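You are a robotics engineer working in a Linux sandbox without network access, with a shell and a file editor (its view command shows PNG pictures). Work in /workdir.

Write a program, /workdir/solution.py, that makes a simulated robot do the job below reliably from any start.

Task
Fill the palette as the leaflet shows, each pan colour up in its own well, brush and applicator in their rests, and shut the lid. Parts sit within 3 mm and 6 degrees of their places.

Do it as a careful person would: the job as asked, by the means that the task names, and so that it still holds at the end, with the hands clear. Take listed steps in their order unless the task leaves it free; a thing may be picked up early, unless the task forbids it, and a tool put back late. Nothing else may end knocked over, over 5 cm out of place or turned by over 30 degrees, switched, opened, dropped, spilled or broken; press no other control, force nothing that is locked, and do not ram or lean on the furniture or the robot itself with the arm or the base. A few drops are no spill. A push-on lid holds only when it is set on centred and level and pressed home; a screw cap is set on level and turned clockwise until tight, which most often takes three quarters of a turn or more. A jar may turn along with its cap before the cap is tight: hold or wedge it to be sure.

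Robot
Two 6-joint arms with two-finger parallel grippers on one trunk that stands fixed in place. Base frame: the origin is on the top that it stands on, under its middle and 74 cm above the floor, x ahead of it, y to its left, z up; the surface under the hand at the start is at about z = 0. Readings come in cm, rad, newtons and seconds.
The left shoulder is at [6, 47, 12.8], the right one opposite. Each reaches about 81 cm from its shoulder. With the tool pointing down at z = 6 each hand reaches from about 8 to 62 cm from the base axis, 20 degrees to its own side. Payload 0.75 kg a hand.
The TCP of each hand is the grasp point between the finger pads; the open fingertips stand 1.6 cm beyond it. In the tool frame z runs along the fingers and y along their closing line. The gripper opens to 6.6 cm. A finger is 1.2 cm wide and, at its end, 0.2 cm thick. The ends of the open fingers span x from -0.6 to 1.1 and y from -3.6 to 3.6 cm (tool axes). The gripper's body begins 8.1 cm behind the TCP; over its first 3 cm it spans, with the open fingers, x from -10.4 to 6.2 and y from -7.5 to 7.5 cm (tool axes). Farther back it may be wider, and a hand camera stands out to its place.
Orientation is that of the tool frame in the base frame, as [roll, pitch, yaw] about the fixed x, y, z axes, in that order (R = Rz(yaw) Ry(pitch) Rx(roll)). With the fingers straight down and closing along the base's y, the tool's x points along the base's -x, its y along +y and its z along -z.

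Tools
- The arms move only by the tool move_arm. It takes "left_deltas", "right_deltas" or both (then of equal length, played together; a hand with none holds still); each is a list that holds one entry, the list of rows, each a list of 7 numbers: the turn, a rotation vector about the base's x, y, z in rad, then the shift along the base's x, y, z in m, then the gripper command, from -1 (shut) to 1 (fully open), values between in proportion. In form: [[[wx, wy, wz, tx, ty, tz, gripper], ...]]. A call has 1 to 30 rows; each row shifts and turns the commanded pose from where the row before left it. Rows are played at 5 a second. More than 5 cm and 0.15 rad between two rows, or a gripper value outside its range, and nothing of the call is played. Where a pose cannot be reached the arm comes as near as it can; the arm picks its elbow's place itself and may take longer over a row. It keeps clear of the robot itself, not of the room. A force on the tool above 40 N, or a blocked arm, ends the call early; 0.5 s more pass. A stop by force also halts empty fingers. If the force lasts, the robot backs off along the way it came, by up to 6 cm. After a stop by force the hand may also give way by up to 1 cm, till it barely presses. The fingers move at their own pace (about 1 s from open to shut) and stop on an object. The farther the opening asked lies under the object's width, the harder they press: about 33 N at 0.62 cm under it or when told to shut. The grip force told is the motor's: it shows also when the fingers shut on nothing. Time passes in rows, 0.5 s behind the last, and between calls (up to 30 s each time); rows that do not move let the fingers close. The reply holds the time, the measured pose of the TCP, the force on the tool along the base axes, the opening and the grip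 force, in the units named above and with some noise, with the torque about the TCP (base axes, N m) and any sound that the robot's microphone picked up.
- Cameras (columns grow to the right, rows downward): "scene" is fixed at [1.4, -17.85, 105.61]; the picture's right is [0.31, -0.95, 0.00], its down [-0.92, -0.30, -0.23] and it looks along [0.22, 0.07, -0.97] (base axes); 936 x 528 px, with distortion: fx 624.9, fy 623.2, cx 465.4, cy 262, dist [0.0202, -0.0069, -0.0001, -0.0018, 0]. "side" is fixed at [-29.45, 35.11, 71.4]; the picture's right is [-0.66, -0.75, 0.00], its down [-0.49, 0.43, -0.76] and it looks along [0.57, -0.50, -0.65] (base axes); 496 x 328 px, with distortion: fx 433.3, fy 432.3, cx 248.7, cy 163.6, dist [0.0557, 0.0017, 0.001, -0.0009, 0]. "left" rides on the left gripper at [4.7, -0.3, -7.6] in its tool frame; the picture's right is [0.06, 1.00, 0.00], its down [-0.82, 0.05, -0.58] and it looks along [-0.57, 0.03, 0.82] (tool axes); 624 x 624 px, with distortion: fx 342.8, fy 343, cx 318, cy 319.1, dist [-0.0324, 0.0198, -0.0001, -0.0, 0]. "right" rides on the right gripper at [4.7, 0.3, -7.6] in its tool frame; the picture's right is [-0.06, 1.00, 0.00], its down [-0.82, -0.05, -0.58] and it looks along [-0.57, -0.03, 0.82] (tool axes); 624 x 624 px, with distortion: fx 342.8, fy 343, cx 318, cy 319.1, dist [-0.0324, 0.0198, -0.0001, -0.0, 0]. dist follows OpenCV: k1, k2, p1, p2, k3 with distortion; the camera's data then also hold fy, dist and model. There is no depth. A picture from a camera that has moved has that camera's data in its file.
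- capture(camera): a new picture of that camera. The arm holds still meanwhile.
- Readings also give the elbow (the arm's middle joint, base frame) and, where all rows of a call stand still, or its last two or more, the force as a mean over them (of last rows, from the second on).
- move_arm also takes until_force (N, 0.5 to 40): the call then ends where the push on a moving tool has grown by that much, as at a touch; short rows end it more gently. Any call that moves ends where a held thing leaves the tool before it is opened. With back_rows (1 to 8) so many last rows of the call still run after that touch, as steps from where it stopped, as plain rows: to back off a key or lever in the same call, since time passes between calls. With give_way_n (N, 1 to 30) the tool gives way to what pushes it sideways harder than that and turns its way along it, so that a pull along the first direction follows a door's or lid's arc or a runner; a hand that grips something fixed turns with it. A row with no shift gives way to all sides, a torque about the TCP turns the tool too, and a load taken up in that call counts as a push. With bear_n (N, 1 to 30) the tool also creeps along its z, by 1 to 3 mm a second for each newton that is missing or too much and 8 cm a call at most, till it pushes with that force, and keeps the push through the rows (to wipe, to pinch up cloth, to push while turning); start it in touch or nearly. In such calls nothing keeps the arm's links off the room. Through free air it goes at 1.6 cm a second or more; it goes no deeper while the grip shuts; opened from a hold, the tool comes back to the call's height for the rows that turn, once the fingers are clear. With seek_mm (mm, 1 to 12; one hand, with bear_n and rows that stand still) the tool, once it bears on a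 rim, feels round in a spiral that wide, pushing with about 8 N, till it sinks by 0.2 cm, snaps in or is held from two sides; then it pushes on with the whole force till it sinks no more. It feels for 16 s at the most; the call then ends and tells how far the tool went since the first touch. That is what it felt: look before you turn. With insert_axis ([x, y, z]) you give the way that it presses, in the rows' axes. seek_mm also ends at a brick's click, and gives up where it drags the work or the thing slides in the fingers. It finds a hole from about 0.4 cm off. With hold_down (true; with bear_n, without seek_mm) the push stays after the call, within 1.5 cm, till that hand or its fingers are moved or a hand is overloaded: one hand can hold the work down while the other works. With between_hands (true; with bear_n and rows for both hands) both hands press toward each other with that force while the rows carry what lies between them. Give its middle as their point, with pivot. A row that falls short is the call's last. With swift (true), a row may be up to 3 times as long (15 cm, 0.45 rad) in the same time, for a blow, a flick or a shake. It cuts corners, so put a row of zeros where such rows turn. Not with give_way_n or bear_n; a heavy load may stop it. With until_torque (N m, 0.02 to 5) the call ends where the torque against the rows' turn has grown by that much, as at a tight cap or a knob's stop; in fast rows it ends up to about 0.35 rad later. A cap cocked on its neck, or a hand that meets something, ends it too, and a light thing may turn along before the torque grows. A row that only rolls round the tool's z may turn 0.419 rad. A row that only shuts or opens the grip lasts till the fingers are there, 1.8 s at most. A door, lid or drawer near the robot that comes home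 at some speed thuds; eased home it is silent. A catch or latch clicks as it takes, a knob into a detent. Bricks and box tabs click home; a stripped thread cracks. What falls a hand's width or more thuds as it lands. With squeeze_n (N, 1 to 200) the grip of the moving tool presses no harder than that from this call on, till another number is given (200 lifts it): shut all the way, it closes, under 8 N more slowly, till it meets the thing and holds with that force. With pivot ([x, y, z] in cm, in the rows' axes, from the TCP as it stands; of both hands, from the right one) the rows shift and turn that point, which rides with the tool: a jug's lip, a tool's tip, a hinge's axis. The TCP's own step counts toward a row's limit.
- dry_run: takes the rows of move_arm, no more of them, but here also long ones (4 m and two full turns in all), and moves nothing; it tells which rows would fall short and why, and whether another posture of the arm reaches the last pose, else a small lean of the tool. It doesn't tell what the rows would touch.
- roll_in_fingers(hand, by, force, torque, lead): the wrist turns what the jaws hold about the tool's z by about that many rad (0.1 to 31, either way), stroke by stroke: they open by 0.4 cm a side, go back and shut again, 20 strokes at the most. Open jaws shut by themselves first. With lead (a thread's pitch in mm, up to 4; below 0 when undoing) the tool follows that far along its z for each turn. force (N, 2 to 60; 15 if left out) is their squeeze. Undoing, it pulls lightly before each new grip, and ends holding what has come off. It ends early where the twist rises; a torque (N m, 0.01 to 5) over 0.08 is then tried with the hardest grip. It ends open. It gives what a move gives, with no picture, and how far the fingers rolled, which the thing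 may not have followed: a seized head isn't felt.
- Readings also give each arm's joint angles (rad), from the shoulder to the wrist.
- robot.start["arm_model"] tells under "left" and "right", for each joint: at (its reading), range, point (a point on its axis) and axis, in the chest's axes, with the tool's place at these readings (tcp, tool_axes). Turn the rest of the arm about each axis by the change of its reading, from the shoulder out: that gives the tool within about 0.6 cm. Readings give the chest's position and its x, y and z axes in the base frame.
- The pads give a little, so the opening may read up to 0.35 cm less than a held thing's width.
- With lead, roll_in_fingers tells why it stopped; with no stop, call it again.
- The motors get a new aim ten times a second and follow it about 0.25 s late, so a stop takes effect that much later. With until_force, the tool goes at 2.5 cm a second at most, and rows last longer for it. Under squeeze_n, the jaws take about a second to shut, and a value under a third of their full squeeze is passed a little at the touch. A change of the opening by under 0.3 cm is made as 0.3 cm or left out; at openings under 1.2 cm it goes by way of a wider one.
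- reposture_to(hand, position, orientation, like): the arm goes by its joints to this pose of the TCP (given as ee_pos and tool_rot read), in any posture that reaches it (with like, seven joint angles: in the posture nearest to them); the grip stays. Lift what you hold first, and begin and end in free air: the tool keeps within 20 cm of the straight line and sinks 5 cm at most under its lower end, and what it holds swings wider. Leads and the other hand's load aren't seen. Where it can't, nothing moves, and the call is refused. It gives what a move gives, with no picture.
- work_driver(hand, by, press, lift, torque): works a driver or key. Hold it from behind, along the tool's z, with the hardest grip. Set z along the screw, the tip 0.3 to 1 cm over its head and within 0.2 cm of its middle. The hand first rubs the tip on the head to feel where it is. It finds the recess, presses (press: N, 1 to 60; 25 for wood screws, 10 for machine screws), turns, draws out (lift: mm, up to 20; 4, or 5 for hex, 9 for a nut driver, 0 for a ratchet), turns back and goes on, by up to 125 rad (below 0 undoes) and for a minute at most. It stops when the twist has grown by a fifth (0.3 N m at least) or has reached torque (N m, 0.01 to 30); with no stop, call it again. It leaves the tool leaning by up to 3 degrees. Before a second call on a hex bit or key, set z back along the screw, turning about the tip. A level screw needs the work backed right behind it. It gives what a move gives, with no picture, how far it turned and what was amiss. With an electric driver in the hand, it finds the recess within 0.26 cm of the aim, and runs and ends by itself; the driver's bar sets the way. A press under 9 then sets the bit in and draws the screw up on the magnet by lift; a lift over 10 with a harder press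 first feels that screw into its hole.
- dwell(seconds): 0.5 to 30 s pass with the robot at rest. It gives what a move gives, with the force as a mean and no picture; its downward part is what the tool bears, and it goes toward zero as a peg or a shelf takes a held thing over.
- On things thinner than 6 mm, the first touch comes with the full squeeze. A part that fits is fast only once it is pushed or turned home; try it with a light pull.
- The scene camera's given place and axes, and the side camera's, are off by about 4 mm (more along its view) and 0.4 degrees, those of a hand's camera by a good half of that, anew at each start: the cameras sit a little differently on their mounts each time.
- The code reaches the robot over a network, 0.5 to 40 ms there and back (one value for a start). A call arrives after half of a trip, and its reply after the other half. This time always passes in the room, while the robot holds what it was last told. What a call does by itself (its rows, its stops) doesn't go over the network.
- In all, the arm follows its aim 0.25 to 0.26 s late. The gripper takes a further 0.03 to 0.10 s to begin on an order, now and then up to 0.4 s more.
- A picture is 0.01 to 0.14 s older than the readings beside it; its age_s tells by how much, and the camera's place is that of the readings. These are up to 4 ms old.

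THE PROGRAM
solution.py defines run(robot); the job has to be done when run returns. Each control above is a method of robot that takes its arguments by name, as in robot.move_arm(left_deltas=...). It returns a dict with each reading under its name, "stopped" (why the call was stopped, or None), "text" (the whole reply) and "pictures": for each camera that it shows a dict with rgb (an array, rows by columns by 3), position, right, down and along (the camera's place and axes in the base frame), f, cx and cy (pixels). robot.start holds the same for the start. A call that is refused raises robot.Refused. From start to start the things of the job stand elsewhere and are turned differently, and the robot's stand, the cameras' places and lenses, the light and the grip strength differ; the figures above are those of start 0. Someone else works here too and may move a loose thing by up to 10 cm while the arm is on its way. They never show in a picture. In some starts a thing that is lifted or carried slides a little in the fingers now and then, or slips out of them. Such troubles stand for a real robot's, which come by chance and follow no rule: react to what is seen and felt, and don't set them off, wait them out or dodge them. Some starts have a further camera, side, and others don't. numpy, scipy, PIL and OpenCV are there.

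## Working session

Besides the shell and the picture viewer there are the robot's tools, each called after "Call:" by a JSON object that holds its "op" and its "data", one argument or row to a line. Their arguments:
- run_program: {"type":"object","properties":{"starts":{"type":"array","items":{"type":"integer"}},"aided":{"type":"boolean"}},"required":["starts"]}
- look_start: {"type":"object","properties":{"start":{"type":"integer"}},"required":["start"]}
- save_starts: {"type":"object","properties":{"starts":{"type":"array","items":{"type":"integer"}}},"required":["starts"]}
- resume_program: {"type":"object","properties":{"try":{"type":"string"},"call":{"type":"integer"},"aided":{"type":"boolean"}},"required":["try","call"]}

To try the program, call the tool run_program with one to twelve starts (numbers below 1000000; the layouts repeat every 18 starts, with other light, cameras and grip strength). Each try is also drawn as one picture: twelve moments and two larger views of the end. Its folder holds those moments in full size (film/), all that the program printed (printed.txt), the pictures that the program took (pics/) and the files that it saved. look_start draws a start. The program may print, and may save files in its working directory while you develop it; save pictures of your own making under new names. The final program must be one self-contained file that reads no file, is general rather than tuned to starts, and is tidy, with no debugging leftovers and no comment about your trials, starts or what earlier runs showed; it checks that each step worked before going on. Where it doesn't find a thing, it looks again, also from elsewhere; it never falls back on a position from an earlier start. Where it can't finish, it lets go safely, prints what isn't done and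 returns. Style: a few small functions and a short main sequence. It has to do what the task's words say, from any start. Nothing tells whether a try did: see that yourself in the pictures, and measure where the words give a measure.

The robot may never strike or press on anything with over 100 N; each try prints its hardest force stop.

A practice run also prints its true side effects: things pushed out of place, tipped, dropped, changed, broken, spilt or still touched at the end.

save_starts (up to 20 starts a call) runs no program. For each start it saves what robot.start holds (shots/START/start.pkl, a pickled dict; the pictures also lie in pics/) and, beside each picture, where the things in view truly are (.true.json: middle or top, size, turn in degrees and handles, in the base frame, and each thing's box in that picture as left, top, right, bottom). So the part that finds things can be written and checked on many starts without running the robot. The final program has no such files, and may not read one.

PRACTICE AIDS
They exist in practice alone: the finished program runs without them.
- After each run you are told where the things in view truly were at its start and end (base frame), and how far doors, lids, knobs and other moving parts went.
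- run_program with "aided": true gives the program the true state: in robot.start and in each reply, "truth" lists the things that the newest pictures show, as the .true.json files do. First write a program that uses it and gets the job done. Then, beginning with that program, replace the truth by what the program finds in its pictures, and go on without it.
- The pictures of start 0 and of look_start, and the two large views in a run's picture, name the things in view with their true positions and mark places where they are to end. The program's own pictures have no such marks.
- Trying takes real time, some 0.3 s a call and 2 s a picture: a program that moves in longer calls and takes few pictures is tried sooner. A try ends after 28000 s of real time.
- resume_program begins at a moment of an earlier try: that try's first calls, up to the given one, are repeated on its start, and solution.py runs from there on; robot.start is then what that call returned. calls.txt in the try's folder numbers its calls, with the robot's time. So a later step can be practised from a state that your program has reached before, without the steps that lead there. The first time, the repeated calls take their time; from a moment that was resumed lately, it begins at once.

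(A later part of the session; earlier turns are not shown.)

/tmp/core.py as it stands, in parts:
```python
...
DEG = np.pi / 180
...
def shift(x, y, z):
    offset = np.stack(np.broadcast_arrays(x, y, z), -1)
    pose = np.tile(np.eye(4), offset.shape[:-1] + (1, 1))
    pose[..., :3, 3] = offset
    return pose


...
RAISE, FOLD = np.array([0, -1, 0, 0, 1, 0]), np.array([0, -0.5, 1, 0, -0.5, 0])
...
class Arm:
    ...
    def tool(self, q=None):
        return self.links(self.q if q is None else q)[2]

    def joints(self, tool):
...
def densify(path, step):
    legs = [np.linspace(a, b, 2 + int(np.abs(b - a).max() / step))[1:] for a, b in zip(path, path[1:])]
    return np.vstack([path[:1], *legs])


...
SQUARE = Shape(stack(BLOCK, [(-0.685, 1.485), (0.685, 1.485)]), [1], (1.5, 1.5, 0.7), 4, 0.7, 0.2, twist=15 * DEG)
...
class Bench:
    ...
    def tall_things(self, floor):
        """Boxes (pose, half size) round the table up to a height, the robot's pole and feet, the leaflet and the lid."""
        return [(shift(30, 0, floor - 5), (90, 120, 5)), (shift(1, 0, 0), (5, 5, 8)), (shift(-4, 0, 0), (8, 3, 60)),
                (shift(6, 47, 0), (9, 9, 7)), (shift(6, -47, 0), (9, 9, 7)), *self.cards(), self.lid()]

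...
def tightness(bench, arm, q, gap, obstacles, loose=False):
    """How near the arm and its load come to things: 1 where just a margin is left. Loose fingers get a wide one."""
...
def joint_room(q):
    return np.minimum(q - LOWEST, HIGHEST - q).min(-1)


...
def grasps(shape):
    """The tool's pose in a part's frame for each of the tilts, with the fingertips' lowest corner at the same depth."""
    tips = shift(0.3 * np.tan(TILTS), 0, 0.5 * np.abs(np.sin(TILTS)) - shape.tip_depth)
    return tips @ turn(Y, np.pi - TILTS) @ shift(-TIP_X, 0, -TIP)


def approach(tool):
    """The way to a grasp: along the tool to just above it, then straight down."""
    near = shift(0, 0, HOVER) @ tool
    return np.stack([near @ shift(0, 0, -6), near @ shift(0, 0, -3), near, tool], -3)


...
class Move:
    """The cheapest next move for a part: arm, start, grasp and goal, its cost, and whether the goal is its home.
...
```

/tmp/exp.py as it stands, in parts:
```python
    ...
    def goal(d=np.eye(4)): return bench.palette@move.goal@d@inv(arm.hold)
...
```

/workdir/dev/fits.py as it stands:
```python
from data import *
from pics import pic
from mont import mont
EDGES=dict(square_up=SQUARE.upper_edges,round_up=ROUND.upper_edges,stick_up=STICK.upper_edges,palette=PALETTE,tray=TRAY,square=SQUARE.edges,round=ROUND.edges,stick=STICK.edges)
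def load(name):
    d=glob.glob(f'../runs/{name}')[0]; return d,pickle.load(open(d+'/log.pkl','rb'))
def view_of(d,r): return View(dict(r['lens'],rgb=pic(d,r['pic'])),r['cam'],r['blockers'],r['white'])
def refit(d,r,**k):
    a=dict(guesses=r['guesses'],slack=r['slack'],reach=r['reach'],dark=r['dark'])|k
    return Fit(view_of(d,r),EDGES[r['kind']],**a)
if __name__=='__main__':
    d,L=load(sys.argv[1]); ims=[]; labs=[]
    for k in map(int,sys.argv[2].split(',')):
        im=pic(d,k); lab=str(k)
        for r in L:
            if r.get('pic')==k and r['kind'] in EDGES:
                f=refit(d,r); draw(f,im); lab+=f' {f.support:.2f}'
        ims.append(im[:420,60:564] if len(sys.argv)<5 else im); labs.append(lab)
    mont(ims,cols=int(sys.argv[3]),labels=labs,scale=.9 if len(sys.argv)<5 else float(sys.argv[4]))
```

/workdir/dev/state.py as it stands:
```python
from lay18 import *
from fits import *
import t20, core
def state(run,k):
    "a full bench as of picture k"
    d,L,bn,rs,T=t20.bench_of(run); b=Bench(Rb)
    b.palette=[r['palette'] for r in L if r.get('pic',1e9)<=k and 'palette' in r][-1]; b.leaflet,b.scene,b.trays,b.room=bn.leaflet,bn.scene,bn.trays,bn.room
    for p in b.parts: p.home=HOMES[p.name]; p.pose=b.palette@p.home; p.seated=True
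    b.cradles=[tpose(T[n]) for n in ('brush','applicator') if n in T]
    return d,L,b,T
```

```bash
cd /workdir; cat > /tmp/a.py <<'EOF'
from state import *
d,L,b,T=state('030_start65',77); p=b.parts[2]; p.seated=False; p.pose=None; b.lid_angle=97*DEG
arm=b.arms[1]; arm.part=p; arm.hold=shift(0,0,0)@inv(grasps(SQUARE)[1]); arm.gap=2.9; arm.opening=0
M=[r for r in L if r['kind']=='move' and r['side']=='right']
m=Move(b,p); print(m.cost,m.tilt/DEG,m.home)
way=approach(b.palette@m.goal@inv(arm.hold)); goal=arm.joints(way[0]); print(way[0][:3],goal)
obs=b.tall_things(3); print([ (o[0][:3,3].round(1),o[1]) for o in obs[-2:]])
def strain(*path,o=obs): return tightness(b, arm, densify(np.array(path), 0.04), 2.9, o, True)
print('goal',strain(goal,goal).max(),[strain(goal,goal,o=[o]).max().round(1) for o in obs])
start=arm.aside
def exits(q):
        backed = arm.joints(arm.tool(q) @ shift(0, 0, [-5, -10]))
        vias = [q + rise * RAISE for rise in (0, 0.12, 0.25, 0.4, 0.6)] + [*backed, *(backed + 0.25 * RAISE)]
        return vias
for v in exits(goal): print(arm.tool(v)[:3,3],'room',joint_room(v).round(2),'exit',strain(goal,v).max().round(1),'cross',[strain(o,v).max().round(1) for o in exits(start)[:5]], [strain(start+.25*RAISE,v,o=[o]).max().round(1) for o in obs[-2:]])
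EOF
dev/pd /tmp/a.py 2>&1 | sed 's/np.float64//g'
```

```text
4.0789536382218134 -29.999999999999996 True
[[-0.18 -0.98 -0.1  28.19]
 [-0.85  0.21 -0.49 -8.66]
 [ 0.5  -0.   -0.86 10.08]] [ 1.1   0.91  0.79 -0.14  1.94 -0.27]
[(array([ 59.2, -11.2,  11.3]), array([21.5, 15.5,  3. ])), (array([ 23.6, -16.9,   9.3]), array([15.3,  7.8,  1. ]))]
goal 0.06195169433486983 [(0.0), (0.0), (0.0), (0.0), (0.0), (0.0), (0.1)]
[28.19 -8.66 10.08] room 0.16 exit 0.1 cross [(14400.0), (14400.0), (14400.0), (14400.0), (14400.0)] [(0.0), (14400.0)]
[ 27.09 -10.51  16.42] room 0.04 exit 0.1 cross [(14400.0), (14400.0), (25.2), (15.3), (1.3)] [(0.0), (25.2)]
[ 25.5  -13.26  22.95] room -0.09 exit 0.2 cross [(0.1), (0.1), (0.1), (0.1), (0.1)] [(0.0), (0.1)]
[ 23.17 -17.3   29.89] room -0.24 exit 0.2 cross [(0.0), (0.0), (0.0), (0.0), (0.0)] [(0.0), (0.0)]
[ 19.32 -24.01  37.92] room -0.44 exit 0.2 cross [(0.0), (0.0), (0.0), (0.0), (0.0)] [(0.0), (0.0)]
[28.71 -6.19 14.4 ] room -0.11 exit 0.1 cross [(14400.0), (8.8), (0.8), (0.4), (0.2)] [(0.0), (0.8)]
[28.16 -5.96 17.74] room -0.35 exit 0.1 cross [(0.2), (0.1), (0.1), (0.1), (0.1)] [(0.0), (0.1)]
[ 25.4  -11.75  27.71] room -0.36 exit 0.1 cross [(0.0), (0.0), (0.0), (0.0), (0.0)] [(0.0), (0.0)]
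[ 24.34 -12.17  30.91] room -0.6 exit 0.1 cross [(0.0), (0.0), (0.0), (0.0), (0.0)] [(0.0), (0.0)]
```

```bash
cd /workdir; wc -l src/*.py; cat src/k_main.py
```

```text
   83 src/a_geom.py
  158 src/b_arm.py
   92 src/b_shapes.py
   60 src/c_view.py
   88 src/d_fit.py
  202 src/e_find.py
   60 src/f_leaf.py
   85 src/g_bench.py
  151 src/h_plan.py
  250 src/i_move.py
  215 src/j_work.py
  119 src/k_main.py
  148 src/z_debug.py
 1711 total
# ---------------------------------------------------------------- the job

@contextmanager
def working_on(part):
    try:
        yield
    except Setback:
        part.setbacks += 1
        raise


def make_room(bench, waiting):
    """Pushes the open lid more upright where that gives the hands better room for the waiting parts."""
    now, costs = bench.lid_angle, {}
    for bench.lid_angle in [now, *np.arange(now - 12 * DEG, 84 * DEG, -10 * DEG)]:
        costs[bench.lid_angle] = 2 * (bench.lid_angle < now) + sum(
            min(taking(bench, part).min() + handling(bench, part, bench.palette @ part.home @ part.shape.turns).min(), 30)
            for part in waiting)
    bench.lid_angle, best = now, min(costs, key=costs.get)
    if best < now:
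        push_lid(bench, best)


def next_part(bench, waiting):
    """The part to attend to: one in a hand, one that is missing or astray on the palette, or one that is easy to take.

    A part that has given much more trouble than others waits for them.
    """
    waiting = [part for part in waiting if part.setbacks < 4 + min(other.setbacks for other in waiting)]
    for part in [arm.part for arm in bench.arms if arm.part] + [part for part in waiting if part.pose is None]:
        return part
    for part in sorted(waiting, key=lambda part: bench.floor_at(part.pose) < FLOOR):
        if bench.floor_at(part.pose) > FLOOR or taking(bench, part).min() < 5:
            return part
    make_room(bench, waiting)
    return min(waiting, key=lambda part: taking(bench, part).min())


def locate(bench, part):
    """Finds a part; a pan that has fallen into its own well may stay there if it lies level."""
    search(bench, part)
    if part.shape is not STICK and part.faces == 'up' and norm((bench.palette @ part.home - part.pose)[:2, 3]) < 1.2:
        part.seated, part.pose = True, bench.palette @ part.home
        check_places(bench, [part])


def advance(bench, part):
    """Brings a part home, or one move nearer to it."""
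    move = Move(bench, part)
    if not np.isfinite(move.cost):
        if part.setbacks > 2 and part.pose is not None:
            part.lose(part.pose)
        part.pose = None
        raise Setback(f'no way was found to take the {part.name} to its place')
    if not move.arm.part:
        pick(bench, part, move)
    put(bench, part, move)


def fill(bench):
    for _ in range(80):
        waiting = [part for part in bench.parts if not part.seated]
        if not waiting:
            return check_places(bench, bench.parts)
        part = next_part(bench, waiting)
        with working_on(part):
            (locate if bench.misses(part) else advance)(bench, part)
    raise Setback('the parts have been moved too often')


def shut(bench):
    height = push_lid(bench, 0)
    survey(bench)
    if bench.lid_angle > 0 or height > 4.2:
        raise Setback('the lid is not shut')


def recover(bench):
    """Frees an arm that was stopped, notes where a part was dropped, and looks at the table anew."""
    for arm in bench.arms:
        last = arm.tool()
        arm.regain()
        if arm.part and not arm.holds(arm.part):
            arm.part.lose(last)
            arm.part = None
    survey(bench)


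def let_go(bench):
    """Leaves what a hand still holds on a free spot of the table, and takes the arms aside."""
    recover(bench)
    for arm in bench.arms:
        if arm.part:
            poses, free = free_spots(bench, arm.part, [arm])
            ways = approach(poses[free] @ inv(arm.hold))
            way = ways[effort(bench, arm, ways, FULL_GAP, bench.obstacles(arm.part)).argmin()]
            travel(bench, arm, arm.joints(way[0]))
            arm.reach(way[1:])
            arm.grip(FULL_GAP)
            arm.part = None
            arm.reach(way[2::-1])
    survey(bench)


def run(robot):
    bench = Bench(robot)
    steps = [calibrate, study_leaflet, fill, shut]
    for _ in range(30):
        try:
            recover(bench)
            while steps:
                steps[0](bench)
                steps.pop(0)
            return
        except (Setback, robot.Refused) as trouble:
            print(trouble)
    with suppress(Setback, robot.Refused):
        let_go(bench)
    print('Not done:', ', '.join([f'placing the {part.name}' for part in bench.parts if not part.seated] + ['shutting the lid']))
```

```bash
cd /workdir; cat src/g_bench.py
```

```text
# ---------------------------------------------------------------- what is known of the table

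CLUTTER_HEIGHT = 7


class Part:
    """pose is None while it is not known where the part lies; losses are the places where it went missing.

    A part is askew when it may lean on something; its colour faces up, down or sideways.
    Its home is given in the palette's frame.
    """

    def __init__(self, name):
        self.name, self.shape = name, SHAPES[name]
        self.pose = self.home = None
        self.seated, self.askew, self.faces, self.setbacks, self.losses = False, False, 'up', 0, []

    def lose(self, pose):
        self.pose, self.seated = None, False
        self.losses.append(pose[:2, 3])

    def leave(self, pose):
        """Notes where it was put. A pan that has been laid down from its side must be looked at anew."""
        if stands(pose):
            self.pose, self.faces = pose @ turn(X, np.pi), 'sideways'
        elif self.faces == 'sideways':
            self.losses.clear()
            self.lose(pose)
        else:
            self.pose = pose


class Bench:
    """The arms, the poses of the things on the table, and a map of the room that other clutter leaves."""

    def __init__(self, robot):
        self.robot, self.arms = robot, [Arm(robot, 'left'), Arm(robot, 'right')]
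        self.parts = [Part(name) for name in TONES]
        self.palette = self.leaflet = self.room = self.scene = None
        self.lid_angle = LID_OPEN
        self.trays, self.cradles = [], []

    def misses(self, part):
        return part.pose is None and all(arm.part is not part for arm in self.arms)

    def lid(self):
        pose = self.palette @ HINGE @ turn(X, -self.lid_angle)
        return pose @ shift(0, -7.7, LID_DEPTH / 2), np.array([15.3, 7.8, LID_DEPTH / 2])

    def cards(self):
        return [] if self.leaflet is None else [(self.leaflet @ shift(0, -3.5, -3), np.array([21.5, 15.5, 3]))]

    def screens(self):
        """The corners of the lid and the leaflet, whose colours must not be taken for parts."""
        return [corners_of(pose, half + 0.4) for pose, half in (self.lid(), *self.cards())]

    def floor_at(self, pose):
        floors = [(self.palette, PALETTE_HALF, FLOOR + WALL / 2)] + [(tray, TRAY_HALF, TRAY_FLOOR) for tray in self.trays]
        return max(height * (beyond((inv(floor) @ pose)[:2, 3], half[:2]) < 0) for floor, half, height in floors)

    def move_palette(self, pose):
        self.palette = pose
        for part in self.parts:
            if part.seated:
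                part.pose = pose @ part.home

    def tall_things(self, floor):
        """Boxes (pose, half size) round the table up to a height, the robot's pole and feet, the leaflet and the lid."""
        return [(shift(30, 0, floor - 5), (90, 120, 5)), (shift(1, 0, 0), (5, 5, 8)), (shift(-4, 0, 0), (8, 3, 60)),
                (shift(6, 47, 0), (9, 9, 7)), (shift(6, -47, 0), (9, 9, 7)), *self.cards(), self.lid()]

    def obstacles(self, without):
        things = self.tall_things(-0.3) + [(self.palette, PALETTE_HALF)]
        for tray in self.trays:
            for side in (-1, 1):
                things += [(tray @ shift(side * (TRAY_HALF[0] - 0.2), 0, 0), TRAY_HALF * (0, 1, 1) + (0.2, 0, 0)),
                           (tray @ shift(0, side * (TRAY_HALF[1] - 0.2), 0), TRAY_HALF * (1, 0, 1) + (0, 0.2, 0))]
        things += [(pose @ shift(side * 4.3, 0, -0.4), (1.8, 0.8, 0.7)) for pose in self.cradles for side in (-1, 1)]
        return things + [(part.pose, part.shape.half) for part in self.parts if part is not without and part.pose is not None]

    def room_at(self, points):
        cells = np.clip(((points[..., :2] - MAP_CORNER) * MAP_SCALE).astype(int), 0, np.array(self.room.shape) - 1)
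        return self.room[cells[..., 0], cells[..., 1]]
```

```bash
cd /workdir; cat src/h_plan.py
```

```text
# ---------------------------------------------------------------- planning

TILTS = np.arange(-40, 51, 10) * DEG
RELAY_COST, PLAY, HOVER = 3.0, 0.9, 1.5


def skin(*spans):
    """Points about 2 cm apart on the surface of a box."""
    points = grid(*(np.linspace(low, high, int((high - low) / 2.2) + 2) for low, high in spans))
    return points[np.isclose(points[..., None], spans).any((1, 2))]


BODY = np.vstack([skin((-3, 3), (-7.5, 7.5), (-10, -8.1)), skin((-3, 3), (-3, 3), (-22, -12)),
                  skin((-11, -5), (-2.1, 2.1), (-13.5, -9.6)), skin((4.2, 6.2), (-1, 1), (-9.4, -7.3))])
LIMB = grid([0], [0], np.arange(9, 31, 3))


def tightness(bench, arm, q, gap, obstacles, loose=False):
    """How near the arm and its load come to things: 1 where just a margin is left. Loose fingers get a wide one."""
    fingers = np.vstack([finger(gap, side, back, 0.13 * (back > 3))[0]
                         for side in (-1, 1) for back in (0, 0.7, 1.5, 3, 4.5, 6.5)])
    load = apply(arm.hold, skin(*np.outer(arm.part.shape.half, (-1, 1)))) if loose and arm.part else np.zeros((0, 3))
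    hand = np.vstack([fingers, BODY, load])
    upper, fore, tool = arm.links(q)
    points = np.concatenate([apply(tool, hand), apply(fore, LIMB), apply(upper, LIMB[2:])], -2)
    limbs = np.arange(points.shape[-2]) >= len(hand)
    margin = np.full(len(limbs), 1.2)
    if not loose:
        margin[:len(fingers)] = 0.15 + 0.13 * (TIP - fingers[:, 2])

    def strain(distance):
        return (margin / np.maximum(distance - 4 * limbs, 0.01)).max(-1) ** 2
    total = strain(np.maximum(bench.room_at(points), points[..., 2] - CLUTTER_HEIGHT))
    x, y, z = np.moveaxis(points, -1, 0).astype(np.float32)
    for pose, half in obstacles:
        (cx, cy, cz), (dx, dy, dz), reach = pose[:3, 3], np.abs(pose[:3, :3]) @ half, np.float32(4 + 4 * limbs)
        near = (z < cz + dz + reach) & (np.abs(x - cx) < dx + reach) & (np.abs(y - cy) < dy + reach)
        if near.any():
            distance = np.full(near.shape, 99.)
            distance[near] = beyond(apply(inv(pose), points[near]), half)
            total += strain(distance)
    return total


def joint_room(q):
    return np.minimum(q - LOWEST, HIGHEST - q).min(-1)


def effort(bench, arm, paths, gap, obstacles, loose=False, limit=1.6):
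    """The cost of each path of tool poses (..., waypoint, 4, 4): infinite if out of reach or too tight."""
    q = arm.joints(paths)
    room = joint_room(q).min(-1)
    cost = np.full(room.shape, np.inf)
    tight = np.concatenate([tightness(bench, arm, batch, gap, obstacles, loose).max(-1)
                            for batch in np.array_split(q[room > 0], room.size // 200 + 1)])
    cost[room > 0] = np.where(tight < limit, 3 * tight, np.inf)
    return cost + np.exp(-10 * np.maximum(room, 0))


def grasps(shape):
    """The tool's pose in a part's frame for each of the tilts, with the fingertips' lowest corner at the same depth."""
    tips = shift(0.3 * np.tan(TILTS), 0, 0.5 * np.abs(np.sin(TILTS)) - shape.tip_depth)
    return tips @ turn(Y, np.pi - TILTS) @ shift(-TIP_X, 0, -TIP)


def approach(tool):
    """The way to a grasp: along the tool to just above it, then straight down."""
    near = shift(0, 0, HOVER) @ tool
    return np.stack([near @ shift(0, 0, -6), near @ shift(0, 0, -3), near, tool], -3)


def handling(bench, part, poses):
    """The cost, for each arm, pose and tilt, of taking or leaving the part; after setbacks, tighter ways count too."""
    awkward = (TILTS / (25 * DEG)) ** 2 * np.where(TILTS > 0, 1, 0.7)
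    paths, limit = approach(poses[..., None, :, :] @ grasps(part.shape)), 1.6 * min(1 + part.setbacks, 4)
    return awkward + np.array([effort(bench, arm, paths, part.shape.width + PLAY, bench.obstacles(part), limit=limit)
                               for arm in bench.arms])


def tilt_of(hold):
    return np.arctan2(hold[2, 0], -hold[2, 2])


def taking(bench, part):
    """The cost, for each arm, start and tilt, of getting hold of a part; only its present hold, if it is in a hand."""
    for who, arm in enumerate(bench.arms):
        if arm.part is part:
            costs = np.full((2, 1, len(TILTS)), np.inf)
            costs[who, 0, np.abs(TILTS - tilt_of(arm.hold)).argmin()] = 0
            return costs
    poses = part.pose @ part.shape.starts
    return handling(bench, part, poses) + (part.shape.start_costs + 40 * np.abs(poses[:, 2, 1]))[:, None]


def free_spots(bench, part, arms):
    """Poses (spot, heading) on the bare table near these arms, and which of them have room for the part."""
    spots = grid(np.arange(8, 52, 2.), np.arange(-50, 31, 2.), [part.shape.half[2]])
    poses = shift(*spots.T)[:, None] @ turn(Z, np.arange(12) * 30 * DEG)
    rim = apply(poses, grid(np.linspace(-1, 1, 5), [-1, 1], [0]) * part.shape.half)
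    room = bench.room_at(rim)
    for pose, half in bench.obstacles(part)[1:] + [(tray, TRAY_HALF) for tray in bench.trays]:
        room = np.minimum(room, beyond(apply(inv(pose), rim), half))
    free = room.min(-1) > 1.8
    stretch = sum((norm(spots[:, :2] - arm.base[:2, 3], axis=1) - 35) ** 2 for arm in arms)
    nearest = np.argsort(np.where(free.any(1), stretch, np.inf))[:60:2]
    return poses[nearest], free[nearest]


def giving(bench, part):
    """The poses that a part is to be brought to, and the cost for each arm, pose and tilt of leaving it there.

    A pan on its side is laid on the table. One that is upside down is stood there, to be taken by its other face.
    """
    if part.faces == 'up':
        goals = bench.palette @ part.home @ part.shape.turns
        return goals, handling(bench, part, goals)
    goals = np.concatenate([poses[free] for poses, free in (free_spots(bench, part, [arm]) for arm in bench.arms)])
    if part.faces == 'sideways':
        return goals, handling(bench, part, goals)
    goals = goals @ shift(0, 0, np.ptp(part.shape.half)) @ turn(Y, [[np.pi / 2], [-np.pi / 2]])
    costs = handling(bench, part, goals)
    return goals.reshape(-1, 4, 4), (costs + costs.min((0, 3))[::-1, :, None]).reshape(2, -1, len(TILTS))


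class Move:
    """The cheapest next move for a part: arm, start, grasp and goal, its cost, and whether the goal is its home.

    Where no arm can do the move in one go, the part is left on the table where an arm can take it on from.
    start is a turn in the part's frame; the goal is in the palette's frame.
    """

    def __init__(self, bench, part):
        shape, take = part.shape, taking(bench, part)
        goals, give = giving(bench, part)
        direct = take.min(1) + give.min(1)
        who, tilt = np.unravel_index(direct.argmin(), direct.shape)
        self.cost, goal, self.home = direct.min(), goals[give[who, :, tilt].argmin()], part.faces == 'up'
        if self.cost > RELAY_COST + take.min() + give.min() + 1:
            poses, free = free_spots(bench, part, [bench.arms[costs.min((1, 2)).argmin()] for costs in (take, give)])
            stop = np.where(free[..., None], handling(bench, part, poses), np.inf)
            onward = (stop + give.min(1)[:, None, None]).min((0, 3))
            period = 12 // min(12, len(shape.turns))
            onward = np.tile(onward.reshape(len(poses), -1, period).min(1), 12 // period)
            relay = RELAY_COST + take.min(1)[:, None, None] + stop + onward[..., None]
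            if relay.min() < self.cost:
                who, spot, heading, tilt = np.unravel_index(relay.argmin(), relay.shape)
                self.cost, goal, self.home = relay.min(), poses[spot, heading], False
        self.arm, self.start = bench.arms[who], shape.starts[take[who, :, tilt].argmin()]
        self.tilt, self.grasp, self.goal = TILTS[tilt], grasps(shape)[tilt], inv(bench.palette) @ goal
```

```bash
cd /workdir; cat src/i_move.py
```

```text
# ---------------------------------------------------------------- moving and looking

def travel(bench, arm, goal):
    """Brings an arm through free air to joint angles, over or round what is in the way; the other one waits aside."""
    for other in bench.arms:
        other.regain()
        if other is not arm and goal is not arm.aside and np.abs(other.q - other.aside).max() > 0.15:
            travel(bench, other, other.aside)
    obstacles = bench.tall_things(3)

    def strain(*path):
        return tightness(bench, arm, densify(np.array(path), 0.04), max(arm.gap, arm.opening), obstacles, True)

    def exits(q):
        backed = arm.joints(arm.tool(q) @ shift(0, 0, [-5, -10]))
        vias = [q + rise * RAISE for rise in (0, 0.12, 0.25, 0.4, 0.6)] + [*backed, *(backed + 0.25 * RAISE)]
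        vias = [via for via in vias if joint_room(via) >= min(0, joint_room(q))]
        return [(via, 2 * norm(via - q) + 20 * (strain(q, via).max() - strain(q, q).max())) for via in vias]
    start, best = arm.q, (np.inf, None)
    for cost, out, back in sorted(((a + b, out, back) for out, a in exits(start) for back, b in exits(goal)),
                                  key=lambda way: way[0]):
        if cost < best[0]:
            best = min(best, (cost + 6 * strain(out, back).max(), [out, back, goal]), key=lambda way: way[0])
    if strain(start, *best[1]).max() > 3 + 2 * max(strain(start, start).max(), strain(goal, goal).max()):
        raise Setback(f'no free way was found for the {arm.side} arm')
    arm.follow(best[1])


def look_at(bench, points, arms, height, seen=()):
    """Takes an arm's camera to where it sees the points clear of the lid, away from the postures already used."""
    leans = np.concatenate([turn(Z, way) @ turn(Y, [15 * DEG, 30 * DEG]) @ turn(Z, -way) for way in np.arange(8) * 45 * DEG])
    leans = np.concatenate([[np.eye(4)], leans])[:, None]
    tools = shift(*np.mean(points, 0)) @ leans @ turn(Z, np.arange(12) * 30 * DEG) @ shift(-2, 0, height) @ DOWN
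    tools = tools.reshape(-1, 4, 4)
    lid, half = bench.lid()
    costs = []
    for arm in arms:
        eyes = (tools @ arm.mount)[:, None, None, :3, 3]
        rays = points[:, None] + np.linspace(0.03, 1, 30)[:, None] * (eyes - points[:, None])
        hidden = (beyond(apply(inv(lid), rays), half) < 0.8).any(-1).mean(-1)
        q = arm.joints(tools)
        costs.append(effort(bench, arm, tools[:, None], FULL_GAP, bench.tall_things(3), True) + 8 * hidden
                     + 10 * (1 + tools[:, 2, 2]) + 0.2 * norm(q - arm.q, axis=1)
                     + sum(4 * np.exp(-norm(tools[:, :3, :3] - before[:3, :3], axis=(1, 2)) ** 2) for before in seen))
    who, best = np.unravel_index(np.argmin(costs), np.shape(costs))
    if not np.isfinite(costs[who][best]):
        raise Setback('no arm can look there')
    arm = arms[who]
    if not arm.part:
        arm.opening = FULL_GAP
    travel(bench, arm, arm.joints(tools[best]))
    return arm, arm.look()


def survey(bench):
    """Takes both arms aside and finds the palette, its lid, the trays and the clutter in the scene camera."""
    for arm in bench.arms:
        arm.regain()
        if bench.room is None:
            arm.follow([arm.q + 0.1 * RAISE, arm.aside])
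        elif np.abs(arm.q - arm.aside).max() > 0.15:
            travel(bench, arm, arm.aside)
    picture = bench.robot.capture(camera='scene')['pictures']['scene']
    view = bench.scene = View(picture, camera_pose(picture))
    score, palette = spot_palette(view)
    if score < 0.08:
        raise Setback('the palette was not seen')
    view.white = white_of(view, palette)
    if bench.palette is None or not close(palette, bench.palette, 2.5, 5 * DEG):
        bench.move_palette(palette)
    angle = lid_angle_in(view, palette)
    if abs(angle - bench.lid_angle) > 7 * DEG:
        bench.lid_angle = angle
    chart(bench)


def chart(bench):
    solids = [(bench.palette, PALETTE_HALF), bench.lid(), *bench.cards()]
    trays, bench.room = map_table(bench.scene, bench.palette, [corners_of(pose, half + 1.5) for pose, half in solids])
    bench.trays = [next((old for old in bench.trays if norm((old - tray)[:2, 3]) < 2.5), tray) for tray in trays]


def close(pose, other, distance, angle):
    step = step_of(inv(other) @ pose)
    return norm(step[:3]) < distance and norm(step[3:]) < angle


UNCALIBRATED, ROUGH, FINE = [2, 2, 1, 0.07, 0.07, 0.07], [2, 2, 0.15, 0.007, 0.007, 0.07], [0.5, 0.5, 0.08, 0.003, 0.003, 0.03]


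def fit_palette(bench, view, slack):
    """The palette's pose in a view. Unless it is finely known, it is also tried turned, and a well further each way."""
    def fit_from(middle, reach, yaws=(0,)):
        seated = [corners_of(middle @ part.home, part.shape.half + 0.05) for part in bench.parts if part.seated]
        pixels = int(reach * view.picture['f'] / view.pose[2, 3])
        return Fit(view.behind(seated), PALETTE, middle @ turn(Z, np.array(yaws) * DEG), slack, pixels, True)

    def improved(best, steps, enough, reach):
        middle = start
        if best.support > 0.4:
            middle = best.pose if slack is UNCALIBRATED else start @ flattened(inv(start) @ best.pose)
        for step in steps:
            if best.support < enough:
                fit = fit_from(middle @ shift(*step, 0), reach)
                best = fit if fit.support > best.support + 0.04 and fit.count > 0.8 * best.count else best
        return best
    start = bench.palette if slack is FINE else flattened(bench.palette)
    if slack is FINE:
        best = fit_from(start, 0.8)
    else:
        best = fit_from(start, 0.7 + 0.09 * view.pose[2, 3], (0, -6, -3, 3, 6))
        best = improved(best, grid([0, -4.6, 4.6], [0, -4.75, 4.75]), 0.9, 2.3 if slack is UNCALIBRATED else 0.8)
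    best = improved(best, grid([0, -0.3, 0.3], [0, -0.3, 0.3]), 0.8, 0.6)
    if best.support < (0.6 if slack is FINE else 0.7) or best.count < 40:
        raise Setback('the palette was not where it was expected')
    return best.pose


def wells_of(bench):
    return apply(bench.palette, np.c_[SQUARE_WELLS + ROUND_WELLS + RESTS, np.full(14, FLOOR + WALL)])


def find_mount(arm, view):
    """Corrects the camera's place on the hand by the outline of the open fingers."""
    edges = np.vstack([edges_of(finger(arm.gap, side, 3.1), spacing=0.1) for side in (-1, 1)])
    depths = np.arange(-0.45, 0.61, 0.15)
    fit = Fit(View(view.picture, arm.told_mount), edges[edges[:, 0, 2] > TIP - 3], shift(-0.42 * depths, 0, depths),
              [0.2, 0.2, 0.2, 0.004, 0.004, 0.004], 20, True)
    return fit.support, inv(fit.pose) @ arm.told_mount


def calibrate(bench):
    """Finds each arm's joint offsets, camera mount and white from views of the palette in several postures."""
    sightings = []
    for who, arm in enumerate(bench.arms):
        views, mounts = [], []
        for height in (24, 18, 22):
            _, view = look_at(bench, wells_of(bench), [arm], height, [view.pose @ inv(arm.mount) for view in views])
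            sightings.append((who, arm.joints(arm.read), inv(view.pose) @ fit_palette(bench, view, UNCALIBRATED)))
            views.append(view)
            mounts.append(find_mount(arm, view))
        arm.mount = max(mounts, key=lambda mount: mount[0])[1]
        arm.white = np.median([white_of(view, bench.palette) for view in views], 0)

    def palette_at(unknowns):
        return shift(*unknowns[12:14], 0) @ turn(Z, unknowns[14])

    def errors(unknowns):
        offsets = unknowns[:12].reshape(2, 6)
        misses = [step_of(inv(palette_at(unknowns)) @ bench.arms[who].tool(q + offsets[who]) @ bench.arms[who].mount @ seen)
                  for who, q, seen in sightings]
        return np.r_[np.ravel(misses / np.array([0.1, 0.1, 0.1, 0.005, 0.005, 0.005])),
                     np.ravel(offsets / (np.array([0.4, 0.4, 0.5, 2, 2, 2]) * DEG))]
    fit = least_squares(errors, np.r_[np.zeros(12), bench.palette[:2, 3], yaw_of(bench.palette)], loss='soft_l1', f_scale=2)
    if np.abs(fit.fun).max() > 12:
        raise Setback('the views of the palette disagree')
    for arm, offset in zip(bench.arms, fit.x[:12].reshape(2, 6)):
        arm.offset = offset
    bench.move_palette(palette_at(fit.x))


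def study_leaflet(bench):
    """Looks ahead with the right hand's camera, from one place after another, until the leaflet is read."""
    arm = bench.arms[1]
    for x, y, z, heading, rise in ((27, -17, 42, 3, 45), (22, -17, 36, 5, 55), (25, -22, 42, 20, 45),
                                   (25, -24, 42, -8, 45), (22, -30, 38, 35, 50)):
        travel(bench, arm, arm.joints(shift(x, y, z) @ turn(Z, heading * DEG) @ turn(Y, -rise * DEG) @ DOWN))
        view = arm.look()
        leaflet = find_leaflet(view)
        homes = leaflet is not None and read_leaflet(view, leaflet)
        if homes:
            bench.leaflet = leaflet
            for part in bench.parts:
                part.home = homes[part.name]
            return chart(bench)
    raise Setback('the leaflet could not be read')


def find_parts(bench, view):
    """Looks in a hand's view for all parts whose place is unknown, and corrects the trays that it shows."""
    view = view.behind(bench.screens())
    for index, tray in enumerate(bench.trays):
        fit = Fit(view, TRAY, tray @ turn(Z, np.array([0, -2, 2]) * DEG), [1, 1, 0.1, 0.003, 0.003, 0.05], 25)
        if fit.support > 0.75 and fit.count > 90 and norm((view.pose - tray)[:2, 3]) < 22:
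            bench.trays[index] = flattened(fit.pose)
    untaken = near = (bench.room > 1) & (map_distance(view.pose @ shift(0, -8, 25), (0, 0)) < 20)
    known = [part for part in bench.parts if part.pose is not None]
    for part in known:
        untaken = untaken & (map_distance(flattened(part.pose), part.shape.half) > 0.3)
    for part in filter(bench.misses, bench.parts):
        allowed = near if part.losses else untaken & (map_distance(bench.palette, PALETTE_HALF) > 0.5)
        finds = [find for spot in spots_of(view, part, allowed) for find in finds_at(bench, view, part, *spot)]
        if part.losses and part.shape is not STICK:
            allowed = untaken & (norm(map_points(0)[..., None, :2] - wells_of(bench)[:, :2], axis=-1).min(-1) > 0.9)
            finds += [find for spot in outlines_of(view, part.shape, allowed)
                      for find in finds_at(bench, view, part, spot, 0.4) if find[-1] == 'down']
        finds = [find for find in finds
                 if all(norm((find[1] - other.pose)[:2, 3]) > 1.2 for other in known if STICK not in (part.shape, other.shape))]
        _, part.pose, part.askew, part.faces = max(finds, key=lambda find: find[0], default=(0, None, False, 'up'))
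        if finds and part.shape is STICK and not part.losses and bench.floor_at(part.pose) == TRAY_FLOOR:
            bench.cradles.append(part.pose)


def guesses_at(bench, part, spot):
    """Sets of poses that a part may have at a spot: a stick may be in a tray's cradle, a missing pan on its side."""
    floor, half = bench.floor_at(spot), part.shape.half
    if part.shape is STICK:
        cradled = floor == TRAY_FLOOR and (not part.losses or any(norm((spot - old)[:2, 3]) < 1.2 for old in bench.cradles))
        return [spot @ shift(0, 0, floor + (STICK.seat if cradled else half[2])) @ turn(Z, np.arange(-6, 7, 3) * DEG)]
    yaws = turn(Z, np.arange(0, 180, 10) * DEG)
    lying = spot @ shift(0, 0, floor + half[2]) @ yaws[:9 if part.shape is SQUARE else 1]
    return [lying, spot @ shift(0, 0, floor + half[0]) @ yaws @ turn(Y, np.pi / 2)] if part.losses else [lying]


def finds_at(bench, view, part, spot, clearness):
    """The fits of a part at a spot that pass: merit, pose, whether it is askew, and which way it faces.

    A spot where it has gone missing twice does not count. The underside of the black pan looks like an empty well.
    """
    if sum(norm(spot[:2, 3] - place) < 1.5 for place in part.losses) > 1:
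        return
    on_palette = bench.floor_at(spot) > FLOOR
    may_be_over = part.losses and part.shape is not STICK and not (on_palette and part.name == 'black')
    for guesses in guesses_at(bench, part, spot):
        standing = stands(guesses[0])
        for part.askew in [True] if on_palette else [False, True] if part.losses and not standing else [False]:
            fit = fit_lying(view, part, guesses, 1.0)
            if fit.support > max(min(1.25 - clearness, 0.8) - 0.03 * part.setbacks, 0.58):
                faces = 'sideways' if standing else 'down' if may_be_over and shows_plate(view, fit.pose, part) else 'up'
                if faces == 'down' or shows_colour(view, fit.pose, part, 0.2 * min(part.setbacks, 5)):
                    yield fit.support + clearness / 2 - 0.1 * part.askew - 0.05 * standing, fit.pose, part.askew, faces
                    break


def search(bench, part):
    """Looks for a part: where it was last, where the scene shows its colour, on the trays, then all over the table."""
    spots = [spot[:2, 3] for spot, _ in spots_of(bench.scene.behind(bench.screens()), part, bench.room > 0)]
    places = part.losses[-1:] + spots[:1] + [place + 6 for place in part.losses[-3:]]
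    places += [tray[:2, 3] for tray in bench.trays] + spots
    places += [place for place in grid([15., 30, 43], np.arange(-52., 30, 16)) if bench.room_at(place) > 0]
    seen = []
    for place in places:
        with suppress(Setback):
            arm, view = look_at(bench, np.array([[*place, 1]]), bench.arms, 20, seen[-3:])
            seen.append(arm.tool())
            find_parts(bench, view)
        if part.pose is not None:
            return
    del part.losses[:-1]
    raise Setback(f'the {part.name} was not found')
```

```bash
cd /workdir; cat src/j_work.py
```

```text
# ---------------------------------------------------------------- handling

SQUEEZE = 15


def sight_part(arm, part, reach):
    """Corrects the pose of a part that lies before the fingers."""
    view = arm.look()
    fit = fit_lying(view, part, part.pose, reach)
    if fit.support < 0.55 or reach > 1 and part.faces != 'down' and not shows_colour(view, fit.pose, part, 1):
        part.lose(part.pose)
        raise Setback(f'the {part.name} was no longer where it had been')
    part.pose = fit.pose


def pick(bench, part, move):
    arm, width = move.arm, part.shape.width

    def way():
        return approach(part.pose @ move.start @ move.grasp)
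    arm.opening = width + PLAY
    travel(bench, arm, arm.joints(way()[0]))
    sight_part(arm, part, 1.5)
    arm.reach(way()[1:3])
    sight_part(arm, part, 0.4)
    arm.reach(way()[2])
    arm.reach(shift(0, 0, 0.6) @ way()[3], 0.15)
    arm.sink(way()[3][2, 3])
    if (arm.tool() - way()[3])[2, 3] < 0.7:
        arm.grip(0, squeeze_n=SQUEEZE)
    if not arm.holds(part):
        arm.grip(width + PLAY)
        arm.reach(way()[2::-1])
        part.lose(part.pose)
        raise Setback(f'the fingers missed the {part.name}')
    path, depth = way(), (inv(arm.tool()) @ part.pose)[:3, 3] * (1, 0, 1)
    arm.part, arm.hold = part, shift(*depth) @ turn(Y, move.tilt - np.pi)
    part.pose, part.seated = None, False
    arm.reach(path[2::-1])


def sight_load(arm, view):
    """Corrects where the part sits between the fingers, where it may have slid or tipped, and returns its corners."""
    part, bare = arm.part, View(view.picture, view.pose)
    if not arm.holds(part):
        raise Setback(f'the {part.name} is no longer in the hand')
    slack = [0.3, 0.03, 0.15, 0.005, 0.1 if part.askew or part.shape is STICK else 0.015, 0.005]
    held, slid = (fit_near(bare, part.shape.edges, arm.tool() @ arm.hold @ shift(0, 0, z), slack, 0.6) for z in (0, -0.45))
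    fit = slid if slid.support > held.support + 0.15 else held
    if fit.support > 0.55:
        arm.hold = inv(arm.tool()) @ fit.pose
    return corners_of(arm.tool() @ arm.hold, part.shape.half + 0.15)


def stirring(radius, phase):
    """A part's way into its place, in that place's frame: lightly pressed, it circles on the rim until it drops in."""
    rows = np.arange(-2, 28)
    angles, radii = phase + np.maximum(rows, 0) * np.pi / 6, radius * np.interp(rows, [24, 27], [1, 0])
    return shift(radii * np.cos(angles), radii * np.sin(angles), np.interp(rows, [-2, 0], [0.9, 0]))


def insert(bench, part, move):
    """Works the held part into its place, in wider circles while it stays too high, and returns how high it stays.

    It can go no lower than to where the fingertips are down on the walls.
    """
    arm = move.arm
    for attempt, radius in enumerate(np.array([0.55, 0.65, 0.8]) - 0.2 * (part.shape is STICK)):
        arm.reach(approach(bench.palette @ move.goal @ inv(arm.hold))[2 if attempt else 1:3])
        view = arm.look()
        bench.move_palette(fit_palette(bench, view.behind([sight_load(arm, view)]), FINE))
        place, phase = bench.palette @ move.goal, (0.25 + attempt / 2 + sum(other.seated for other in bench.parts)) * np.pi
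        arm.trace(place @ stirring(radius, phase) @ inv(arm.hold))
        arm.reach(shift(0, 0, -0.25) @ place @ inv(arm.hold), 0.15)
        tool = inv(place) @ arm.tool()
        tips = apply(tool, finger(arm.gap, 1, 0)[0])[:, 2].min() + part.shape.seat
        height = min((tool @ arm.hold)[2, 3], tips - WALL + 0.05)
        if height < 0.1:
            break
    return height


def put(bench, part, move):
    """Leaves the held part at the move's goal, unless it turns out to be held at another tilt than was planned for."""
    arm = move.arm

    def way():
        return approach(bench.palette @ move.goal @ inv(arm.hold))
    travel(bench, arm, arm.joints(way()[0]))
    view = arm.look()
    load = sight_load(arm, view)
    if abs(np.clip(tilt_of(arm.hold), TILTS[0], TILTS[-1]) - move.tilt) > 8 * DEG:
        return
    if move.home:
        bench.move_palette(fit_palette(bench, view.behind([load]), ROUGH))
        height = insert(bench, part, move)
    else:
        arm.reach(way()[1:3])
        arm.reach(shift(0, 0, -0.15) @ way()[3], 0.1)
    arm.reach(arm.tool(), 0.2)
    retreat = approach(arm.tool())
    part.leave(bench.palette @ move.goal)
    part.askew, arm.part = move.home, None
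    arm.grip(part.shape.width + PLAY)
    arm.reach(retreat[2], 0.2)
    if move.home:
        check_seat(bench, arm.look(), part, height)
    arm.reach(retreat[1::-1])
    if move.home and not part.seated:
        raise Setback(f'the {part.name} does not sit in its place')


def check_seat(bench, view, part, height):
    """Decides whether a part has gone in: one that is left on a wall stayed high, or shows off its place."""
    with suppress(Setback):
        place = inv(bench.palette) @ part.pose
        bench.move_palette(fit_palette(bench, view.behind([corners_of(part.pose, part.shape.half + 0.3)]), FINE))
        part.pose = bench.palette @ place
    near, far = (fit_near(view, part.shape.upper_edges, part.pose, [0.3, 0.3, 0.05, 0.01, 0.01, 0.05], reach)
                 for reach in (0.15, 0.8))
    fit = far if far.support > near.support + 0.1 else near
    if fit.support < 0.35:
        return part.lose(part.pose)
    off = np.abs(inv(part.pose) @ fit.pose)[:2, 3] / (1 + 0.1 * part.setbacks)
    part.seated = height < 0.16 + 0.06 * part.setbacks and all(off < (0.48, 0.28))
    if not part.seated:
        part.pose = shift(0, 0, part.pose[2, 3] + 0.15) @ flattened(fit.pose)


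def inspect(bench, parts):
    """For each part, up to three close views from different sides that show all of it, and its place in each."""
    sightings, seen = {part: [] for part in parts}, []
    for _ in range(10):
        due = sorted((part for part in parts if len(sightings[part]) < 3), key=lambda part: len(sightings[part]))
        if not due:
            break
        points = np.array([part.pose[:3, 3] for part in due])
        with suppress(Setback):
            arm, view = look_at(bench, points[norm(points - points[0], axis=1) < 12], bench.arms, 14, seen)
            seen.append(arm.tool())
            bench.move_palette(fit_palette(bench, view, ROUGH))
            mask = view.behind(bench.screens()).open_sight()
            for part in parts:
                if sample(mask, view.project(corners_of(part.pose, part.shape.half))[None]).all():
                    sightings[part].append((view, part.pose))
    return sightings


def lies_level(part, sightings):
    """Whether, in all views together, a pan's top edges fit better level in its well than cocked on a wall."""
    near = np.linspace(-0.12, 0.12, 9)
    sides = turn(Z, np.arange(0, 360, 90 if part.shape is SQUARE else 30) * DEG)[:, None]
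    cocked = sides @ shift(*grid(np.arange(0.05, 0.7, 0.03), near[1:-1], [0.3]).T) @ turn(Y, -12.3 * DEG)
    as_level, as_cocked = (sum(sharpness(view, part.shape.top_edges, place @ poses) for view, place in sightings).max()
                           for poses in (shift(*grid(near, near, [0]).T), cocked.reshape(-1, 4, 4)))
    return as_cocked < as_level * (1 + 0.007 * part.setbacks)


def check_places(bench, parts):
    """Checks that these parts show in their places, and that no pan is cocked."""
    for part, sightings in inspect(bench, parts).items():
        if not any(shows_colour(view, place, part, 1)
                   and fit_near(view, part.shape.upper_edges, place, [0.1, 0.1, 0.02, 0.01, 0.01, 0.03], 0.15).support > 0.5
                   for view, place in sightings):
            part.lose(part.pose)
        elif part.shape is not STICK and len(sightings) > 1 and not lies_level(part, sightings):
            part.seated, part.pose = False, shift(0, 0, 0.15) @ part.pose
        part.setbacks += not part.seated
    if not all(part.seated for part in parts):
        raise Setback(f'not in place: {[part.name for part in parts if not part.seated]}')


def lid_contact(angle):
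    """Where the shut fingertips are, in the palette's frame, when they touch the lid from outside at that angle.

    They ride with the lid, just short of its free edge.
    """
    lid = HINGE @ turn(X, -angle)
    if angle > 80 * DEG:
        return (lid @ shift(0, -LID_LENGTH, LID_DEPTH))[1:3, 3] + (0.9, -1.2)
    return (lid @ shift(0, -12.4 - np.sin(angle), LID_DEPTH + 0.3 * np.sin(angle)))[1:3, 3]


def push_lid(bench, angle):
    """Pushes the lid from outside with the shut fingers until it stands at that angle."""
    contacts = np.array([lid_contact(at) for at in np.linspace(bench.lid_angle, angle, 16)])
    away = np.array([np.sin(bench.lid_angle), max(np.cos(bench.lid_angle), 0)])
    start = contacts[0] + 2.2 * away
    end = contacts[-1] + (2 * np.sin(angle), 0.5)
    points = np.vstack([start + (0, 7), start, contacts, end, end + (0, 7)])
    stances = grid([0, -4, 4, -8, 8], np.arange(12) * 30 * DEG, np.array([0, -20, 20]) * DEG)
    along, yaw, tilt = stances.T[..., None]
    paths = bench.palette @ shift(along, *points.T) @ turn(Z, yaw) @ turn(Y, np.pi - tilt) @ shift(-TIP_X, 0, -TIP)
    things = bench.tall_things(2)
    costs = [effort(bench, arm, paths[:, ::2], 0, things[:-1]) + effort(bench, arm, paths[:, :2], 0, things[-1:])
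             + np.abs(stances[:, 0]) / 4 + 4 * np.abs(stances[:, 2]) + np.abs(np.cos(stances[:, 1])) / 2 for arm in bench.arms]
    who, best = np.unravel_index(np.argmin(costs), np.shape(costs))
    if not np.isfinite(costs[who][best]):
        raise Setback('no arm reaches the lid')
    arm, path = bench.arms[who], paths[best]
    arm.opening = 0
    travel(bench, arm, arm.joints(path[0]))
    arm.reach(path[1])
    arm.reach(path[2:-3], 0.3)
    arm.reach(path[-3], 0.08)
    for depth in (0.7, 1.1, 1.5, 1.9) if angle == 0 else ():
        arm.reach(shift(0, 0, -depth) @ path[-3], 0.015)
        if norm(arm.reply[arm.side + '_wrist_force']) > 9:
            break
    height = (inv(bench.palette) @ arm.tool() @ shift(TIP_X, 0, TIP))[2, 3]
    bench.lid_angle = angle
    arm.reach(path[-2:])
    return height
```

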